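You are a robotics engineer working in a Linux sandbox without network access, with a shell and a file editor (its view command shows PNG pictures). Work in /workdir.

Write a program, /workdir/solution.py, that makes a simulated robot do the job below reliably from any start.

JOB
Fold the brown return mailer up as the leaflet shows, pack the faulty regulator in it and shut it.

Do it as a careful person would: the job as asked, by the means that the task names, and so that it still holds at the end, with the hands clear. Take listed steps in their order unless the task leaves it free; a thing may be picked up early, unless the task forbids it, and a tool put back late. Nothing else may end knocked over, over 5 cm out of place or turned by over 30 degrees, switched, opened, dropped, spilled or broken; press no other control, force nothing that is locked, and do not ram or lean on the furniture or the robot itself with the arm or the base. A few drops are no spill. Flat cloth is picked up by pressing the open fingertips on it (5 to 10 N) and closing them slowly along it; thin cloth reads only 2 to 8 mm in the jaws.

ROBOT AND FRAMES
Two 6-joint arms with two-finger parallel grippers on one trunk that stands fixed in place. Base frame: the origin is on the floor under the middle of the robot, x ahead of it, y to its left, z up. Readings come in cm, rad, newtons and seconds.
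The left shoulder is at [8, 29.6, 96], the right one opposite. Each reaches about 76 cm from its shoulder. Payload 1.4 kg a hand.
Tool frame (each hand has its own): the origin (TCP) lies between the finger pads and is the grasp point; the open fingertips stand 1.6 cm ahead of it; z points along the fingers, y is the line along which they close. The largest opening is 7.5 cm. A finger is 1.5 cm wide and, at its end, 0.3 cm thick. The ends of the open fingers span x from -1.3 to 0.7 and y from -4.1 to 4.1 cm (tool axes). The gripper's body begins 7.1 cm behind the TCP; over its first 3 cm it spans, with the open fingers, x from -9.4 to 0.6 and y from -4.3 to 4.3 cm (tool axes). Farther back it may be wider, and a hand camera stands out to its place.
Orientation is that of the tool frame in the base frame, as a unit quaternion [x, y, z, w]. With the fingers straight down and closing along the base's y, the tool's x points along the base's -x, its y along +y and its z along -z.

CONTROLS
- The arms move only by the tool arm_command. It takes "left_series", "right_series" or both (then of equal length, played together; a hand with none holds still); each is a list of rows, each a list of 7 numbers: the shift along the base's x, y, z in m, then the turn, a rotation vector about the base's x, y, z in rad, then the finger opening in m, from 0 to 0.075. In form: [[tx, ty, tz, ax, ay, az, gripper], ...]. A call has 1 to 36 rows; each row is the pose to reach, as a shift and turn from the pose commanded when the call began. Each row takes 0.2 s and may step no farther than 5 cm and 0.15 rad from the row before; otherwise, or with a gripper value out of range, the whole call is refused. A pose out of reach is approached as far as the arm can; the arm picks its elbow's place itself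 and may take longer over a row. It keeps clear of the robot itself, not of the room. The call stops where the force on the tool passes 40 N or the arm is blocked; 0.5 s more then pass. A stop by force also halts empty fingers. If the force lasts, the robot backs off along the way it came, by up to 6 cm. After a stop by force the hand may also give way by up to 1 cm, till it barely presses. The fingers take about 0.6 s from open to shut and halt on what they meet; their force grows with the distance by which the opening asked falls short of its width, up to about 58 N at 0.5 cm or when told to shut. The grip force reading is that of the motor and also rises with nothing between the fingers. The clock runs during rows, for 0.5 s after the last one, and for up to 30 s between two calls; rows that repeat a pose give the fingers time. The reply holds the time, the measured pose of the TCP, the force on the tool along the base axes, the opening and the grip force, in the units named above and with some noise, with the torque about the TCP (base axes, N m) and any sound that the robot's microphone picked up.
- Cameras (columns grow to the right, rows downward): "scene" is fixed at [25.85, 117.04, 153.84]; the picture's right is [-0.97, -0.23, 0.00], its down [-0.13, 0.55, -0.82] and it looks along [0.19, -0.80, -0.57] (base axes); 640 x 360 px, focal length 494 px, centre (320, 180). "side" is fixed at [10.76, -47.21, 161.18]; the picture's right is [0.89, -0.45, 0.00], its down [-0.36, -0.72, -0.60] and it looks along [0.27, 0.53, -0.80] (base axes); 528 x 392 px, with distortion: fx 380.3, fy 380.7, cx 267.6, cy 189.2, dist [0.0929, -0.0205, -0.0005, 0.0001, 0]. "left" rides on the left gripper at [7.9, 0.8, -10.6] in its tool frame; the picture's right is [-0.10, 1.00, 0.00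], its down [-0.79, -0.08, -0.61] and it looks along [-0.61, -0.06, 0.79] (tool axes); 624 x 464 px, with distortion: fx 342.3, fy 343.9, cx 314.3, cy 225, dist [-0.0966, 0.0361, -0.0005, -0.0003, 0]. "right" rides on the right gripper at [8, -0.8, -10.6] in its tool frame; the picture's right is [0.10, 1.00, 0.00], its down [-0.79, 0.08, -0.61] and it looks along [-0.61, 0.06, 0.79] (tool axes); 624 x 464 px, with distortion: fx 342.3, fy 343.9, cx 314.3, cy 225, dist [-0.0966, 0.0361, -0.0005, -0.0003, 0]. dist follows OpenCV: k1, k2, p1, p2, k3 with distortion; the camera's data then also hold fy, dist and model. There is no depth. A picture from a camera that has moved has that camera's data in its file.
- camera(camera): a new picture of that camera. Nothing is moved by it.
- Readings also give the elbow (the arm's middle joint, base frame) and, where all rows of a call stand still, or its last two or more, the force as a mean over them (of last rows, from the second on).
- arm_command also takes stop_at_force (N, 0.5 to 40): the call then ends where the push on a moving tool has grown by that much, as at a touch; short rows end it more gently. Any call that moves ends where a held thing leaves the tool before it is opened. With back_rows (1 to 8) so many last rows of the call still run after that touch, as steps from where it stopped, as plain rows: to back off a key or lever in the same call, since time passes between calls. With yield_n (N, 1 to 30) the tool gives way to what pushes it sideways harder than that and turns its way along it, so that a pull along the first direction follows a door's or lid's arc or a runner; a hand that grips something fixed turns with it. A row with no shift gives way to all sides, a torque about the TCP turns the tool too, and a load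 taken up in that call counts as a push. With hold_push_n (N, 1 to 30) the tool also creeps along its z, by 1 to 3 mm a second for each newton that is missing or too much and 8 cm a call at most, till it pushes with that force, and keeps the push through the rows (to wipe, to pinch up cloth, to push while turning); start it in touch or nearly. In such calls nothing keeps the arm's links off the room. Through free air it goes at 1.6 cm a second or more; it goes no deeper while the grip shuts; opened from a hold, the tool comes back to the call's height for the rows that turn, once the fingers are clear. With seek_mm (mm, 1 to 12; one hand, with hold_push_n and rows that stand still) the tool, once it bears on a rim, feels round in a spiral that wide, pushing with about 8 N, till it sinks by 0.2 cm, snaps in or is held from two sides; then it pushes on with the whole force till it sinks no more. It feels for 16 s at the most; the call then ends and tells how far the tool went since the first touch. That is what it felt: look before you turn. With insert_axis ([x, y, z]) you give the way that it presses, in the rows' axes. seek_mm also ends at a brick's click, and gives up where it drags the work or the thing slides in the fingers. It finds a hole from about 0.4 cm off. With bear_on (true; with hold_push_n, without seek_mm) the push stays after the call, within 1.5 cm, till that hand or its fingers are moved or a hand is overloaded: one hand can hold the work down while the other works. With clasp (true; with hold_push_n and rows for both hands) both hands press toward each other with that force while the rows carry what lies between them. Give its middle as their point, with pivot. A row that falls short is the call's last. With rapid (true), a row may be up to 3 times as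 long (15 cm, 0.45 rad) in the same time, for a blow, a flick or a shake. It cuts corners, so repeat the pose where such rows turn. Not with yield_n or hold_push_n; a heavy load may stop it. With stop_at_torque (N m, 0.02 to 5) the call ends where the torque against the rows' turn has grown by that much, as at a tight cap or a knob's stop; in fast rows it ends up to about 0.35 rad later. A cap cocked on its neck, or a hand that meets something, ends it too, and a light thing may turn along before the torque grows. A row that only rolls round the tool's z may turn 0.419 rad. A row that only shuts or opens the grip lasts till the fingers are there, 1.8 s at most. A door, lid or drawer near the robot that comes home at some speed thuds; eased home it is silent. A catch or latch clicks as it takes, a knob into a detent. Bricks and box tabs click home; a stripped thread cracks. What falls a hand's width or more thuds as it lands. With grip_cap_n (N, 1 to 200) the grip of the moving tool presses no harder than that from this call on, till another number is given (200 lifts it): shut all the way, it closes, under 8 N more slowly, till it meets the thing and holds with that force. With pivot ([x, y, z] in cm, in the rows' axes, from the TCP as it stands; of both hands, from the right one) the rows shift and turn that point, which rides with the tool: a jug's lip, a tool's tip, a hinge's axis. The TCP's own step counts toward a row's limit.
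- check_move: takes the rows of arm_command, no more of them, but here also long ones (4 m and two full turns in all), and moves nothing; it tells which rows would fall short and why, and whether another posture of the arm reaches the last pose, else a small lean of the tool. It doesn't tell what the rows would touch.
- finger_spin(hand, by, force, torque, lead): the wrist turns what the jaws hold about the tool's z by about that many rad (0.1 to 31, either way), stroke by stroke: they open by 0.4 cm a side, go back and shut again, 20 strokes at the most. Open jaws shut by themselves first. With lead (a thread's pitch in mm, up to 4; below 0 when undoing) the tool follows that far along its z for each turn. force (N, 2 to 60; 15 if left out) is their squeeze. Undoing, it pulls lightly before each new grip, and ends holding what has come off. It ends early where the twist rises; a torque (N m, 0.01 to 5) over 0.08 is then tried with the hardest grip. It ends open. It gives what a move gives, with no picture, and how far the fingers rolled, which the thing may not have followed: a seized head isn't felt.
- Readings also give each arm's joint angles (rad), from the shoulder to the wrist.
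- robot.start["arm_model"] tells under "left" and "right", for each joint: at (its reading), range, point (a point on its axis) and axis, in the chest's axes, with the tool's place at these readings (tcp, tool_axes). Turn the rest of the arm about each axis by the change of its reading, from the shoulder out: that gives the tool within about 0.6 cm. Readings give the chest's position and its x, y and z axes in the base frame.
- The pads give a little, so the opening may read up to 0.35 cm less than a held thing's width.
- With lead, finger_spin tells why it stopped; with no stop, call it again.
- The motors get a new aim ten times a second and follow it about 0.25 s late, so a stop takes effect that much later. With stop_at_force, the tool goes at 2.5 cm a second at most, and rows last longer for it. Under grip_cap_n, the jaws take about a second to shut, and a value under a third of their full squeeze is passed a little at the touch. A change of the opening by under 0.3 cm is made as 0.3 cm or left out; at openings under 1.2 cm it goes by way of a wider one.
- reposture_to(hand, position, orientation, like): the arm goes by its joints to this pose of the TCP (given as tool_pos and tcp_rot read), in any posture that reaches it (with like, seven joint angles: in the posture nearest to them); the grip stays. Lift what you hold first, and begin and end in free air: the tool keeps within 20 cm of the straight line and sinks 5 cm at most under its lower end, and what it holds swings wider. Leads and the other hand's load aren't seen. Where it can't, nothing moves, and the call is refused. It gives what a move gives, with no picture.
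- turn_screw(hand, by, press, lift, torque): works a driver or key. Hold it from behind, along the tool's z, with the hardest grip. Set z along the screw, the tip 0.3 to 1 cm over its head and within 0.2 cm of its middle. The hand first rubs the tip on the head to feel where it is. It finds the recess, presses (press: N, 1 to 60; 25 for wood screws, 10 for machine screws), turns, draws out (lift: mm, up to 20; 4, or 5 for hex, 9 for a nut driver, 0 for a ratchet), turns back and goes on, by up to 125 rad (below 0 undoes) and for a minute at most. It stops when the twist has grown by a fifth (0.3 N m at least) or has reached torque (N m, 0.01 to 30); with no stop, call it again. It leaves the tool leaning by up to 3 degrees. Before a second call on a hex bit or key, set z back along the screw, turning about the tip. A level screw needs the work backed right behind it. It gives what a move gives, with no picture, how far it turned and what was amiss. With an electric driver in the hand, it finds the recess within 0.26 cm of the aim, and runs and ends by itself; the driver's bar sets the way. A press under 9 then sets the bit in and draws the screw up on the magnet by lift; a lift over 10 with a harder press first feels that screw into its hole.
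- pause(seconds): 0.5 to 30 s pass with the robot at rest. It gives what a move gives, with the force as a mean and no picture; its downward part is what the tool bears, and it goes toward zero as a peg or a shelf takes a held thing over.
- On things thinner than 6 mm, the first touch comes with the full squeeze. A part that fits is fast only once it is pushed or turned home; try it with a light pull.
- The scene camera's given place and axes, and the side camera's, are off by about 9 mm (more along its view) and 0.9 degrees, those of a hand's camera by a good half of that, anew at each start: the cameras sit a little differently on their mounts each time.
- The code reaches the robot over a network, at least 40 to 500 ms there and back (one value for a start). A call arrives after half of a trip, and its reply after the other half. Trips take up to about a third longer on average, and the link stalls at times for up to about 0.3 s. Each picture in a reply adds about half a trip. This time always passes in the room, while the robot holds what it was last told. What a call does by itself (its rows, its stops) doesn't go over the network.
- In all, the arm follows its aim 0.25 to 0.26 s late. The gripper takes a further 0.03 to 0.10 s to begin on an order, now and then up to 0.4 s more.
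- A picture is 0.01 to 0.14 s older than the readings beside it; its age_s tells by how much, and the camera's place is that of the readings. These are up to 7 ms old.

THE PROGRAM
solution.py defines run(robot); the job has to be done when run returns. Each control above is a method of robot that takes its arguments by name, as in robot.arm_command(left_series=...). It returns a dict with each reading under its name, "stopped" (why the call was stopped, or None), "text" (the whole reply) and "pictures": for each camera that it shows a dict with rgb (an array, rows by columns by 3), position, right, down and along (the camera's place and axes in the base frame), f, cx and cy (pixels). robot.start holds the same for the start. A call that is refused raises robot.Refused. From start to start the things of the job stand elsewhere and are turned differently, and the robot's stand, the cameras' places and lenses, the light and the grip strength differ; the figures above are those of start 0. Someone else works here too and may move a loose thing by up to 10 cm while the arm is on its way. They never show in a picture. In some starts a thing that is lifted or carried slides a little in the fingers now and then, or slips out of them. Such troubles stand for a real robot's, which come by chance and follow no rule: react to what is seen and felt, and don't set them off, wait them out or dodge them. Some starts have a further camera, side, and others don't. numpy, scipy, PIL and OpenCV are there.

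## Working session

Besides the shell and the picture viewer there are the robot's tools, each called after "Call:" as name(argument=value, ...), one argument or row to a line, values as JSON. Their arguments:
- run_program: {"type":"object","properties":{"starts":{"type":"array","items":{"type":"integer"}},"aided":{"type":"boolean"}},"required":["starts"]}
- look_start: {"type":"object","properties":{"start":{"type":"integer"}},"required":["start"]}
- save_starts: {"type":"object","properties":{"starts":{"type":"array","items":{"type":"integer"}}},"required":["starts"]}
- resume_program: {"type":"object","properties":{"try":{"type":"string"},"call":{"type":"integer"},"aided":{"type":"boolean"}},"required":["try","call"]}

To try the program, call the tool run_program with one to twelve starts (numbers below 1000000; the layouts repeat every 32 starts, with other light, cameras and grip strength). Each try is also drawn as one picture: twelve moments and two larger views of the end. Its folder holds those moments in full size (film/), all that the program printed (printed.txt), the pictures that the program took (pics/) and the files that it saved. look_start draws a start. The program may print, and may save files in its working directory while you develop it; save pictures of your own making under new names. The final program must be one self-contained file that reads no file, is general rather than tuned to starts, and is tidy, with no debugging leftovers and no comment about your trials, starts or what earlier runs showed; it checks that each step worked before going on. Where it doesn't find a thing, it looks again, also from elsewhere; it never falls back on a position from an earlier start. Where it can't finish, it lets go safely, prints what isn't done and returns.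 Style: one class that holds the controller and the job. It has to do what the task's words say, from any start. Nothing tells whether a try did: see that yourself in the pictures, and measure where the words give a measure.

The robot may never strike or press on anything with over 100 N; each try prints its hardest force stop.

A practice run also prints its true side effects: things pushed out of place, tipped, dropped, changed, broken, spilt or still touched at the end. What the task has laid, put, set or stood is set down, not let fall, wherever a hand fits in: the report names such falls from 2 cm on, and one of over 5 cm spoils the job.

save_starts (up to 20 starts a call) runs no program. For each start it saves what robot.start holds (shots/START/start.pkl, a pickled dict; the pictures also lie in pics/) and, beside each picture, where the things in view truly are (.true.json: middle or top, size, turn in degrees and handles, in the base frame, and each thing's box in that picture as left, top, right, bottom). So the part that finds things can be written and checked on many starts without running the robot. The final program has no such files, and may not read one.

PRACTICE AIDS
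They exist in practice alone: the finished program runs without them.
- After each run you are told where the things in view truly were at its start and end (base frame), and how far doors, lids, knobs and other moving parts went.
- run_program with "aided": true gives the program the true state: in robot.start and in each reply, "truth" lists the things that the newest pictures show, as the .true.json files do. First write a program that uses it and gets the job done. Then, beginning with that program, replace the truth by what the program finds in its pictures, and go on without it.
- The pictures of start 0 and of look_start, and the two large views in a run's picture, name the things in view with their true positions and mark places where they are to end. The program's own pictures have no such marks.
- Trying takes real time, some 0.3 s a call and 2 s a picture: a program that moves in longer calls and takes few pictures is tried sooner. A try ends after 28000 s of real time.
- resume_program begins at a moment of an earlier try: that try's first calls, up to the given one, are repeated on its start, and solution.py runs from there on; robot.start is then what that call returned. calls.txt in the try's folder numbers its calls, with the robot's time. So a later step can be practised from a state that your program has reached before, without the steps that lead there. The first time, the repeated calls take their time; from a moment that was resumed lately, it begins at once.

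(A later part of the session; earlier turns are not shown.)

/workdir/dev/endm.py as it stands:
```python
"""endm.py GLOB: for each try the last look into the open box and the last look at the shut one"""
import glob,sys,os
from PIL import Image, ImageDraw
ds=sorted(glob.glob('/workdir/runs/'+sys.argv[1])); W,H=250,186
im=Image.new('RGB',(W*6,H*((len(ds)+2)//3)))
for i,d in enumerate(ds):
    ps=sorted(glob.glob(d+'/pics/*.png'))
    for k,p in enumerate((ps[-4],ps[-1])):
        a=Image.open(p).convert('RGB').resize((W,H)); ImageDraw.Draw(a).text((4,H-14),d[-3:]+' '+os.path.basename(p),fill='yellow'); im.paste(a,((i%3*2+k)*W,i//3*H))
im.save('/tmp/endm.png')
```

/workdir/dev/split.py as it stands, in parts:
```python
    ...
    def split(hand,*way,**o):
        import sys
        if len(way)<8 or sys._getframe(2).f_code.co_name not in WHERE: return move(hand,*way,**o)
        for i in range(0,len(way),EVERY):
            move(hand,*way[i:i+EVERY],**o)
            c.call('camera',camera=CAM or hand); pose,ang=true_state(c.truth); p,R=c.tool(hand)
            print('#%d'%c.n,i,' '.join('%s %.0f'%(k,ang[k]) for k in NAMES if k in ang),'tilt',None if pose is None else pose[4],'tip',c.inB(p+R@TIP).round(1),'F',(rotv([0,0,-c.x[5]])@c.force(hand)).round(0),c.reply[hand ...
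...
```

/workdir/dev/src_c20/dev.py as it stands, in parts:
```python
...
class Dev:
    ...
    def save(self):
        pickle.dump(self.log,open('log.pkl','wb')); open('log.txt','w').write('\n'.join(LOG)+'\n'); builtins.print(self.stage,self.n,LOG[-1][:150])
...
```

Call:
run_program(
  starts=[206,207,208,209,210,211],
)

```text
start 206: the program ran to its end; ended at 1074 s after 412 calls; force stops 0; side effects: none; picture: runs/174_start206/film.png
truly, at the start (base frame, cm): brown return mailer middle [37.8, 19.0, 74.1], turned -108.0 degrees; faulty regulator middle [43.5, -23.0, 76.0], turned 97.0 degrees; brown return mailer inside top [38.1, 18.8, 74.3], turned -108.0 degrees; brown return mailer left front ear middle [33.5, 32.4, 74.1], turned to -0.0 degrees (shut 90.0, open 0.0); brown return mailer front wall middle [29.9, 21.5, 74.1], turned to 0.0 degrees (shut 90.0, open 0.0); brown return mailer left outer wall middle [41.4, 30.4, 74.1], turned to -0.0 degrees (shut 90.0, open 0.0); brown return mailer right inner wall middle [32.3, 1.9, 74.1], turned to 0.0 degrees (shut 90.0, open 0.0); brown return mailer left wall top middle [42.3, 33.2, 74.1], turned to 0.0 degrees (shut 90.0, open 0.0); brown return mailer right wall top middle [33.2, 4.7, 74.1], turned to 0.0 degrees (shut 90.0, open 0.0); brown return mailer left inner wall middle [43.2, 36.0, 74.1], turned to 0.0 degrees (shut 90.0, open 0.0); brown return mailer right outer wall middle [34.1, 7.5, 74.1], turned to -0.0 degrees (shut 90.0, open 0.0); brown return mailer left back ear middle [49.0, 27.4, 74.1], turned to 0.0 degrees (shut 90.0, open 0.0); brown return mailer right front ear middle [26.5, 10.5, 74.1], turned to -0.0 degrees (shut 90.0, open 0.0); brown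 return mailer back wall middle [45.7, 16.4, 74.1], turned to -0.0 degrees (shut 90.0, open 0.0); brown return mailer right back ear middle [42.1, 5.6, 74.1], turned to 0.0 degrees (shut 90.0, open 0.0); brown return mailer left lid wing middle [56.6, 23.6, 74.1], turned to 0.0 degrees (shut 90.0, open 0.0)
truly, at the end (base frame, cm): brown return mailer middle [41.0, 11.4, 74.1], turned -86.0 degrees; brown return mailer inside top [41.4, 11.4, 74.3], turned -86.0 degrees; regulator tray middle [43.5, -23.4, 74.7], turned 97.0 degrees; brown return mailer left wall top middle [40.4, 20.4, 79.4], turned to 91.6 degrees (shut 90.0, open 0.0); brown return mailer left front ear middle [37.2, 20.2, 76.7], turned to 89.5 degrees (shut 90.0, open 0.0); brown return mailer left outer wall middle [40.3, 20.7, 76.8], turned to 89.5 degrees (shut 90.0, open 0.0); brown return mailer left inner wall middle [40.4, 20.0, 76.8], turned to 87.7 degrees (shut 90.0, open 0.0); brown return mailer left lid wing middle [40.4, 19.6, 77.3], turned to 89.7 degrees (shut 90.0, open 0.0); brown return mailer left back ear middle [43.5, 20.6, 76.6], turned to 89.5 degrees (shut 90.0, open 0.0); brown return mailer lid middle [41.0, 11.4, 79.2], turned to 91.0 degrees (shut 90.0, open 0.0); brown return mailer front wall middle [35.3, 11.0, 76.8], turned to 89.1 degrees (shut 90.0, open 0.0); brown return mailer tuck flap middle [35.6, 11.0, 76.7], turned to 88.5 degrees (shut 90.0, open 0.0); brown return mailer back wall middle [46.5, 11.8, 76.8], turned to 91.4 degrees (shut 90.0, open 0.0)
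truly, parts that move: brown return mailer left front ear turns from 90 (shut) to 0 (open) degrees: -0 at the start, -0.1 to 160.6 on the way, 89.5 at the end; brown return mailer front wall turns from 90 (shut) to 0 (open) degrees: 0 at the start, 0 to 100.1 on the way, 89.1 at the end; brown return mailer left outer wall turns from 90 (shut) to 0 (open) degrees: -0 at the start, -0 to 90.5 on the way, 89.5 at the end; brown return mailer right inner wall turns from 90 (shut) to 0 (open) degrees: 0 at the start, 0 to 110.2 on the way, 87.3 at the end; brown return mailer left wall top turns from 90 (shut) to 0 (open) degrees: 0 at the start, 0 to 98.3 on the way, 91.6 at the end; brown return mailer right wall top turns from 90 (shut) to 0 (open) degrees: 0 at the start, -0.1 to 98.4 on the way, 92 at the end; brown return mailer left inner wall turns from 90 (shut) to 0 (open) degrees: 0 at the start, 0 to 110 on the way, 87.7 at the end; brown return mailer right outer wall turns from 90 (shut) to 0 (open) degrees: -0 at the start, -0.1 to 90.5 on the way, 89.5 at the end
The regulator is packed and the mailer is shut.

start 207: the program ran to its end; ended at 1179 s after 444 calls; force stops 0; side effects: none; picture: runs/174_start207/film.png
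truly, at the start (base frame, cm): brown return mailer middle [49.6, 32.7, 74.1], turned 50.0 degrees; faulty regulator middle [50.5, -6.0, 76.0], turned 151.0 degrees; brown return mailer inside top [49.3, 32.9, 74.3], turned 50.0 degrees; brown return mailer left back ear middle [35.9, 29.2, 74.1], turned to 0.0 degrees (shut 90.0, open 0.0); brown return mailer left lid wing middle [30.4, 35.6, 74.1], turned to 0.0 degrees (shut 90.0, open 0.0); brown return mailer left wall top middle [39.9, 21.2, 74.1], turned to 0.0 degrees (shut 90.0, open 0.0); brown return mailer left inner wall middle [38.0, 19.0, 74.1], turned to 0.0 degrees (shut 90.0, open 0.0); brown return mailer left outer wall middle [41.8, 23.5, 74.1], turned to -0.0 degrees (shut 90.0, open 0.0); brown return mailer lid middle [37.0, 43.3, 74.1], turned to -0.0 degrees (shut 90.0, open 0.0); brown return mailer back wall middle [43.2, 38.1, 74.1], turned to -0.0 degrees (shut 90.0, open 0.0); brown return mailer tuck flap middle [31.1, 48.3, 74.1], turned to -0.0 degrees (shut 90.0, open 0.0); brown return mailer left front ear middle [48.4, 18.7, 74.1], turned to -0.0 degrees (shut 90.0, open 0.0); brown return mailer right lid wing middle [43.4, 51.1, 74.1], turned to 0.0 degrees (shut 90.0, open 0.0); brown return mailer front wall middle [55.9, 27.4, 74.1], turned to 0.0 degrees (shut 90.0, open 0.0); brown return mailer right back ear middle [50.7, 46.7, 74.1], turned to 0.0 degrees (shut 90.0, open 0.0); brown return mailer right outer wall middle [57.3, 41.9, 74.1], turned to -0.0 degrees (shut 90.0, open 0.0)
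truly, at the end (base frame, cm): brown return mailer middle [39.9, 15.8, 74.1], turned -88.0 degrees; faulty regulator middle [40.6, 15.1, 75.9], turned -108.0 degrees; brown return mailer inside top [40.3, 15.8, 74.3], turned -88.0 degrees; brown return mailer left wall top middle [39.6, 24.8, 79.4], turned to 92.3 degrees (shut 90.0, open 0.0); brown return mailer left front ear middle [36.4, 24.7, 76.7], turned to 89.5 degrees (shut 90.0, open 0.0); brown return mailer left outer wall middle [39.6, 25.1, 76.8], turned to 89.5 degrees (shut 90.0, open 0.0); brown return mailer left inner wall middle [39.6, 24.4, 76.8], turned to 87.0 degrees (shut 90.0, open 0.0); brown return mailer left lid wing middle [39.6, 23.9, 77.3], turned to 91.6 degrees (shut 90.0, open 0.0); brown return mailer left back ear middle [42.7, 24.9, 76.6], turned to 89.5 degrees (shut 90.0, open 0.0); brown return mailer lid middle [40.0, 15.8, 79.2], turned to 91.0 degrees (shut 90.0, open 0.0); brown return mailer front wall middle [34.2, 15.6, 76.8], turned to 89.1 degrees (shut 90.0, open 0.0); brown return mailer tuck flap middle [34.5, 15.6, 76.7], turned to 88.5 degrees (shut 90.0, open 0.0); brown return mailer back wall middle [45.5, 16.0, 76.8], turned to 91.4 degrees (shut 90.0, open 0.0)
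truly, parts that move: brown return mailer left back ear turns from 90 (shut) to 0 (open) degrees: 0 at the start, -49.7 to 146.4 on the way, 89.5 at the end; brown return mailer left lid wing turns from 90 (shut) to 0 (open) degrees: 0 at the start, 0 to 153.9 on the way, 91.6 at the end; brown return mailer left wall top turns from 90 (shut) to 0 (open) degrees: 0 at the start, -0.2 to 99 on the way, 92.3 at the end; brown return mailer left inner wall turns from 90 (shut) to 0 (open) degrees: 0 at the start, 0 to 109 on the way, 87 at the end; brown return mailer left outer wall turns from 90 (shut) to 0 (open) degrees: -0 at the start, -0.3 to 90.5 on the way, 89.5 at the end; brown return mailer lid turns from 90 (shut) to 0 (open) degrees: -0 at the start, -9 to 91 on the way, 91 at the end; brown return mailer back wall turns from 90 (shut) to 0 (open) degrees: -0 at the start, -0.1 to 152 on the way, 91.4 at the end; brown return mailer tuck flap turns from 90 (shut) to 0 (open) degrees: -0 at the start, -0 to 123.1 on the way, 88.5 at the end
The regulator is packed and the mailer is shut.

start 208: the program ran to its end; ended at 1262 s after 434 calls; force stops 0; side effects: none; picture: runs/174_start208/film.png
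truly, at the start (base frame, cm): brown return mailer middle [53.6, 27.3, 74.1], turned 164.0 degrees; faulty regulator middle [50.9, -16.2, 76.0], turned 31.0 degrees; brown return mailer inside top [53.5, 26.9, 74.3], turned 164.0 degrees; brown return mailer right inner wall middle [36.3, 32.2, 74.1], turned to 0.0 degrees (shut 90.0, open 0.0); brown return mailer right wall top middle [39.1, 31.4, 74.1], turned to 0.0 degrees (shut 90.0, open 0.0); brown return mailer right outer wall middle [42.0, 30.6, 74.1], turned to -0.0 degrees (shut 90.0, open 0.0); brown return mailer right back ear middle [40.3, 22.5, 74.1], turned to 0.0 degrees (shut 90.0, open 0.0); brown return mailer right front ear middle [44.7, 38.3, 74.1], turned to -0.0 degrees (shut 90.0, open 0.0); brown return mailer right lid wing middle [39.4, 14.1, 74.1], turned to 0.0 degrees (shut 90.0, open 0.0); brown return mailer back wall middle [51.3, 19.3, 74.1], turned to -0.0 degrees (shut 90.0, open 0.0); regulator tray middle [50.5, -16.4, 74.7], turned 31.0 degrees; brown return mailer front wall middle [55.8, 35.3, 74.1], turned to 0.0 degrees (shut 90.0, open 0.0); brown return mailer lid middle [49.1, 11.5, 74.1], turned to -0.0 degrees (shut 90.0, open 0.0); brown return mailer tuck flap middle [47.0, 4.0, 74.1], turned to -0.0 degrees (shut 90.0, open 0.0); brown return mailer left back ear middle [62.4, 16.4, 74.1], turned to 0.0 degrees (shut 90.0, open 0.0); brown return mailer left outer wall middle [65.1, 24.1, 74.1], turned to -0.0 degrees (shut 90.0, open 0.0)
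truly, at the end (base frame, cm): brown return mailer middle [41.2, 12.1, 74.1], turned -87.0 degrees; brown return mailer left wall top middle [40.8, 21.2, 79.5], turned to 90.2 degrees (shut 90.0, open 0.0); brown return mailer left front ear middle [37.6, 21.0, 76.7], turned to 89.5 degrees (shut 90.0, open 0.0); brown return mailer left outer wall middle [40.8, 21.5, 76.8], turned to 89.5 degrees (shut 90.0, open 0.0); brown return mailer left inner wall middle [40.8, 20.8, 76.8], turned to 89.0 degrees (shut 90.0, open 0.0); brown return mailer left lid wing middle [40.8, 20.2, 77.3], turned to 93.1 degrees (shut 90.0, open 0.0); brown return mailer left back ear middle [43.9, 21.3, 76.6], turned to 89.5 degrees (shut 90.0, open 0.0); regulator tray middle [50.5, -16.4, 74.7], turned 31.0 degrees; brown return mailer lid middle [41.2, 12.1, 79.2], turned to 91.1 degrees (shut 90.0, open 0.0); brown return mailer front wall middle [35.5, 11.9, 76.8], turned to 89.1 degrees (shut 90.0, open 0.0); brown return mailer tuck flap middle [35.8, 11.9, 76.7], turned to 88.5 degrees (shut 90.0, open 0.0); brown return mailer back wall middle [46.8, 12.4, 76.8], turned to 91.4 degrees (shut 90.0, open 0.0)
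truly, parts that move: brown return mailer right inner wall turns from 90 (shut) to 0 (open) degrees: 0 at the start, 0 to 110.9 on the way, 87.2 at the end; brown return mailer right wall top turns from 90 (shut) to 0 (open) degrees: 0 at the start, -0.3 to 99.3 on the way, 92 at the end; brown return mailer right outer wall turns from 90 (shut) to 0 (open) degrees: -0 at the start, -1.2 to 90.5 on the way, 89.5 at the end; brown return mailer right back ear turns from 90 (shut) to 0 (open) degrees: 0 at the start, -42.1 to 150.1 on the way, 89.5 at the end; brown return mailer right front ear turns from 90 (shut) to 0 (open) degrees: -0 at the start, -0 to 154.9 on the way, 89.5 at the end; brown return mailer right lid wing turns from 90 (shut) to 0 (open) degrees: 0 at the start, 0 to 150.8 on the way, 89.8 at the end; brown return mailer back wall turns from 90 (shut) to 0 (open) degrees: -0 at the start, -0.1 to 150 on the way, 91.4 at the end; brown return mailer front wall turns from 90 (shut) to 0 (open) degrees: 0 at the start, 0 to 98.4 on the way, 89.1 at the end
The regulator is packed and the mailer is shut.

start 209: the program ran to its end; ended at 1086 s after 398 calls; force stops 0; side effects: none; picture: runs/174_start209/film.png
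truly, at the start (base frame, cm): brown return mailer middle [40.9, 6.8, 74.1], turned -77.0 degrees; faulty regulator middle [54.7, -33.8, 76.0], turned 29.0 degrees; brown return mailer inside top [41.3, 6.9, 74.3], turned -77.0 degrees; brown return mailer left front ear middle [30.3, 16.0, 74.1], turned to -0.0 degrees (shut 90.0, open 0.0); brown return mailer front wall middle [32.8, 4.9, 74.1], turned to 0.0 degrees (shut 90.0, open 0.0); brown return mailer left outer wall middle [38.1, 18.5, 74.1], turned to -0.0 degrees (shut 90.0, open 0.0); brown return mailer left wall top middle [37.4, 21.4, 74.1], turned to 0.0 degrees (shut 90.0, open 0.0); brown return mailer left inner wall middle [36.8, 24.2, 74.1], turned to 0.0 degrees (shut 90.0, open 0.0); brown return mailer right front ear middle [35.6, -6.3, 74.1], turned to -0.0 degrees (shut 90.0, open 0.0); brown return mailer left back ear middle [46.2, 19.8, 74.1], turned to 0.0 degrees (shut 90.0, open 0.0); brown return mailer back wall middle [49.0, 8.7, 74.1], turned to -0.0 degrees (shut 90.0, open 0.0); brown return mailer right outer wall middle [43.7, -4.9, 74.1], turned to -0.0 degrees (shut 90.0, open 0.0); brown return mailer right inner wall middle [45.0, -10.7, 74.1], turned to 0.0 degrees (shut 90.0, open 0.0); brown return mailer right wall top middle [44.4, -7.8, 74.1], turned to 0.0 degrees (shut 90.0, open 0.0); brown return mailer right back ear middle [51.5, -2.5, 74.1], turned to 0.0 degrees (shut 90.0, open 0.0); brown return mailer left lid wing middle [54.7, 20.5, 74.1], turned to 0.0 degrees (shut 90.0, open 0.0)
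truly, at the end (base frame, cm): brown return mailer middle [41.8, 11.9, 74.1], turned -87.0 degrees; faulty regulator middle [42.8, 12.2, 75.9], turned 94.0 degrees; brown return mailer inside top [42.2, 11.9, 74.3], turned -87.0 degrees; regulator tray middle [54.4, -33.9, 74.7], turned 29.0 degrees; brown return mailer left wall top middle [41.4, 20.9, 79.4], turned to 92.0 degrees (shut 90.0, open 0.0); brown return mailer left front ear middle [38.1, 20.7, 76.7], turned to 89.5 degrees (shut 90.0, open 0.0); brown return mailer left outer wall middle [41.3, 21.2, 76.8], turned to 89.5 degrees (shut 90.0, open 0.0); brown return mailer left inner wall middle [41.4, 20.5, 76.8], turned to 87.2 degrees (shut 90.0, open 0.0); brown return mailer left lid wing middle [41.4, 20.0, 77.3], turned to 93.1 degrees (shut 90.0, open 0.0); brown return mailer left back ear middle [44.5, 21.0, 76.6], turned to 89.5 degrees (shut 90.0, open 0.0); brown return mailer lid middle [41.8, 11.9, 79.2], turned to 91.1 degrees (shut 90.0, open 0.0); brown return mailer front wall middle [36.1, 11.6, 76.8], turned to 89.2 degrees (shut 90.0, open 0.0); brown return mailer tuck flap middle [36.4, 11.6, 76.7], turned to 88.4 degrees (shut 90.0, open 0.0); brown return mailer back wall middle [47.4, 12.2, 76.8], turned to 91.3 degrees (shut 90.0, open 0.0)
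truly, parts that move: brown return mailer left front ear turns from 90 (shut) to 0 (open) degrees: -0 at the start, -0 to 165.4 on the way, 89.5 at the end; brown return mailer front wall turns from 90 (shut) to 0 (open) degrees: 0 at the start, 0 to 97.5 on the way, 89.2 at the end; brown return mailer left outer wall turns from 90 (shut) to 0 (open) degrees: -0 at the start, -0 to 90.5 on the way, 89.5 at the end; brown return mailer left wall top turns from 90 (shut) to 0 (open) degrees: 0 at the start, 0 to 98.2 on the way, 92 at the end; brown return mailer left inner wall turns from 90 (shut) to 0 (open) degrees: 0 at the start, 0 to 111.1 on the way, 87.2 at the end; brown return mailer right front ear turns from 90 (shut) to 0 (open) degrees: -0 at the start, -0 to 157.8 on the way, 89.5 at the end; brown return mailer left back ear turns from 90 (shut) to 0 (open) degrees: 0 at the start, -41.3 to 145.9 on the way, 89.5 at the end; brown return mailer back wall turns from 90 (shut) to 0 (open) degrees: -0 at the start, -0.1 to 149.8 on the way, 91.3 at the end
The regulator is packed and the mailer is shut.

start 210: the program ran to its end; ended at 1093 s after 440 calls; force stops 0; side effects: none; picture: runs/174_start210/film.png
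truly, at the start (base frame, cm): brown return mailer middle [42.5, 12.3, 74.1], turned -110.0 degrees; faulty regulator middle [53.0, -15.9, 76.0], turned 98.0 degrees; brown return mailer inside top [42.8, 12.1, 74.3], turned -110.0 degrees; brown return mailer front wall middle [34.7, 15.1, 74.1], turned to 0.0 degrees (shut 90.0, open 0.0); brown return mailer right front ear middle [30.8, 4.4, 74.1], turned to -0.0 degrees (shut 90.0, open 0.0); brown return mailer left front ear middle [38.8, 25.8, 74.1], turned to -0.0 degrees (shut 90.0, open 0.0); brown return mailer right outer wall middle [38.3, 1.0, 74.1], turned to -0.0 degrees (shut 90.0, open 0.0); brown return mailer left outer wall middle [46.7, 23.5, 74.1], turned to -0.0 degrees (shut 90.0, open 0.0); brown return mailer right wall top middle [37.3, -1.8, 74.1], turned to 0.0 degrees (shut 90.0, open 0.0); brown return mailer left wall top middle [47.7, 26.3, 74.1], turned to 0.0 degrees (shut 90.0, open 0.0); brown return mailer back wall middle [50.3, 9.4, 74.1], turned to -0.0 degrees (shut 90.0, open 0.0); brown return mailer right inner wall middle [36.2, -4.5, 74.1], turned to 0.0 degrees (shut 90.0, open 0.0); brown return mailer left inner wall middle [48.7, 29.0, 74.1], turned to 0.0 degrees (shut 90.0, open 0.0); brown return mailer right back ear middle [46.1, -1.3, 74.1], turned to 0.0 degrees (shut 90.0, open 0.0); brown return mailer left back ear middle [54.1, 20.2, 74.1], turned to 0.0 degrees (shut 90.0, open 0.0); brown return mailer lid middle [57.9, 6.5, 74.1], turned to -0.0 degrees (shut 90.0, open 0.0)
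truly, at the end (base frame, cm): brown return mailer middle [40.5, 10.2, 74.1], turned -89.0 degrees; faulty regulator middle [40.9, 10.1, 75.9], turned 92.0 degrees; brown return mailer inside top [40.9, 10.3, 74.3], turned -89.0 degrees; brown return mailer left wall top middle [40.3, 19.3, 79.5], turned to 90.4 degrees (shut 90.0, open 0.0); brown return mailer left front ear middle [37.0, 19.2, 76.7], turned to 89.5 degrees (shut 90.0, open 0.0); brown return mailer left outer wall middle [40.2, 19.6, 76.8], turned to 89.5 degrees (shut 90.0, open 0.0); brown return mailer left inner wall middle [40.3, 18.9, 76.8], turned to 88.8 degrees (shut 90.0, open 0.0); brown return mailer left lid wing middle [40.3, 18.4, 77.3], turned to 91.9 degrees (shut 90.0, open 0.0); brown return mailer left back ear middle [43.4, 19.3, 76.6], turned to 89.5 degrees (shut 90.0, open 0.0); brown return mailer lid middle [40.5, 10.2, 79.2], turned to 91.0 degrees (shut 90.0, open 0.0); regulator tray middle [53.7, -16.3, 74.7], turned 98.0 degrees; brown return mailer front wall middle [34.8, 10.1, 76.8], turned to 89.1 degrees (shut 90.0, open 0.0); brown return mailer tuck flap middle [35.1, 10.1, 76.7], turned to 88.5 degrees (shut 90.0, open 0.0); brown return mailer back wall middle [46.1, 10.4, 76.8], turned to 91.4 degrees (shut 90.0, open 0.0)
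truly, parts that move: brown return mailer front wall turns from 90 (shut) to 0 (open) degrees: 0 at the start, 0 to 99.7 on the way, 89.1 at the end; brown return mailer right front ear turns from 90 (shut) to 0 (open) degrees: -0 at the start, -0 to 157.4 on the way, 89.5 at the end; brown return mailer left front ear turns from 90 (shut) to 0 (open) degrees: -0 at the start, -0 to 165.1 on the way, 89.5 at the end; brown return mailer right outer wall turns from 90 (shut) to 0 (open) degrees: -0 at the start, -0.1 to 90.5 on the way, 89.5 at the end; brown return mailer left outer wall turns from 90 (shut) to 0 (open) degrees: -0 at the start, -0 to 90.5 on the way, 89.5 at the end; brown return mailer right wall top turns from 90 (shut) to 0 (open) degrees: 0 at the start, -0.1 to 98.4 on the way, 92.2 at the end; brown return mailer left wall top turns from 90 (shut) to 0 (open) degrees: 0 at the start, 0 to 98.8 on the way, 90.4 at the end; brown return mailer back wall turns from 90 (shut) to 0 (open) degrees: -0 at the start, -0.1 to 151.2 on the way, 91.4 at the end
Trouble while packing the regulator: stopped in row 10 (right hand): the held thing left the tool; the commanded pose is now the measured one
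The regulator is packed and the mailer is shut.

start 211: the program ran to its end; ended at 1028 s after 397 calls; force stops 0; side effects: none; picture: runs/174_start211/film.png
truly, at the start (base frame, cm): brown return mailer middle [49.5, 19.9, 74.1], turned -32.0 degrees; faulty regulator middle [53.4, -25.6, 76.0], turned -50.0 degrees; brown return mailer inside top [49.7, 20.3, 74.3], turned -32.0 degrees; brown return mailer left front ear middle [35.4, 19.2, 74.1], turned to -0.0 degrees (shut 90.0, open 0.0); brown return mailer left wall top middle [36.9, 28.0, 74.1], turned to 0.0 degrees (shut 90.0, open 0.0); brown return mailer left inner wall middle [34.4, 29.6, 74.1], turned to 0.0 degrees (shut 90.0, open 0.0); brown return mailer left outer wall middle [39.4, 26.4, 74.1], turned to -0.0 degrees (shut 90.0, open 0.0); brown return mailer front wall middle [45.0, 13.0, 74.1], turned to 0.0 degrees (shut 90.0, open 0.0); brown return mailer left back ear middle [44.2, 33.0, 74.1], turned to 0.0 degrees (shut 90.0, open 0.0); brown return mailer back wall middle [54.0, 27.0, 74.1], turned to -0.0 degrees (shut 90.0, open 0.0); brown return mailer left lid wing middle [49.9, 39.3, 74.1], turned to 0.0 degrees (shut 90.0, open 0.0); regulator tray middle [53.1, -25.3, 74.7], turned -50.0 degrees; brown return mailer right front ear middle [54.8, 6.9, 74.1], turned to -0.0 degrees (shut 90.0, open 0.0); brown return mailer lid middle [58.3, 33.8, 74.1], turned to -0.0 degrees (shut 90.0, open 0.0); brown return mailer right outer wall middle [59.6, 13.5, 74.1], turned to -0.0 degrees (shut 90.0, open 0.0); brown return mailer right back ear middle [63.6, 20.7, 74.1], turned to 0.0 degrees (shut 90.0, open 0.0)
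truly, at the end (base frame, cm): brown return mailer middle [41.7, 11.6, 74.1], turned -87.0 degrees; faulty regulator middle [42.9, 11.8, 75.9], turned 94.0 degrees; brown return mailer inside top [42.1, 11.6, 74.3], turned -87.0 degrees; brown return mailer left wall top middle [41.2, 20.6, 79.4], turned to 92.1 degrees (shut 90.0, open 0.0); brown return mailer left front ear middle [38.0, 20.4, 76.7], turned to 89.5 degrees (shut 90.0, open 0.0); brown return mailer left outer wall middle [41.2, 20.9, 76.8], turned to 89.5 degrees (shut 90.0, open 0.0); regulator tray middle [53.3, -25.4, 74.7], turned -50.0 degrees; brown return mailer left inner wall middle [41.2, 20.2, 76.8], turned to 87.2 degrees (shut 90.0, open 0.0); brown return mailer left lid wing middle [41.2, 19.8, 77.3], turned to 88.8 degrees (shut 90.0, open 0.0); brown return mailer left back ear middle [44.3, 20.7, 76.6], turned to 89.5 degrees (shut 90.0, open 0.0); brown return mailer lid middle [41.7, 11.6, 79.2], turned to 91.0 degrees (shut 90.0, open 0.0); brown return mailer front wall middle [36.0, 11.2, 76.8], turned to 89.1 degrees (shut 90.0, open 0.0); brown return mailer tuck flap middle [36.3, 11.3, 76.7], turned to 88.5 degrees (shut 90.0, open 0.0); brown return mailer back wall middle [47.3, 11.9, 76.8], turned to 91.4 degrees (shut 90.0, open 0.0)
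truly, parts that move: brown return mailer left front ear turns from 90 (shut) to 0 (open) degrees: -0 at the start, -0 to 165.7 on the way, 89.5 at the end; brown return mailer left wall top turns from 90 (shut) to 0 (open) degrees: 0 at the start, 0 to 98.2 on the way, 92.1 at the end; brown return mailer left inner wall turns from 90 (shut) to 0 (open) degrees: 0 at the start, 0 to 108.9 on the way, 87.2 at the end; brown return mailer left outer wall turns from 90 (shut) to 0 (open) degrees: -0 at the start, -0 to 90.5 on the way, 89.5 at the end; brown return mailer front wall turns from 90 (shut) to 0 (open) degrees: 0 at the start, 0 to 99.6 on the way, 89.1 at the end; brown return mailer left back ear turns from 90 (shut) to 0 (open) degrees: 0 at the start, -45.6 to 146.2 on the way, 89.5 at the end; brown return mailer back wall turns from 90 (shut) to 0 (open) degrees: -0 at the start, -0 to 150.9 on the way, 91.4 at the end; brown return mailer left lid wing turns from 90 (shut) to 0 (open) degrees: 0 at the start, 0 to 152 on the way, 88.8 at the end
The regulator is packed and the mailer is shut.
```

```bash
cd /workdir && python3 dev/endm.py '174_*' && python3 - <<'E'
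from PIL import Image, ImageDraw
import glob
fs=sorted(glob.glob('/workdir/runs/174_start210/pics/*.png'))
i0=[i for i,f in enumerate(fs)]
fs=fs[-30:-10]
W,H=312,232
im=Image.new('RGB',(W*5,H*4))
for i,f in enumerate(fs):
    p=Image.open(f).convert('RGB').resize((W,H)); ImageDraw.Draw(p).text((4,4),f.split('/')[-1],fill='yellow')
    im.paste(p,(i%5*W,i//5*H))
im.save('/tmp/m.png')
E
```

```text
(no output)
```

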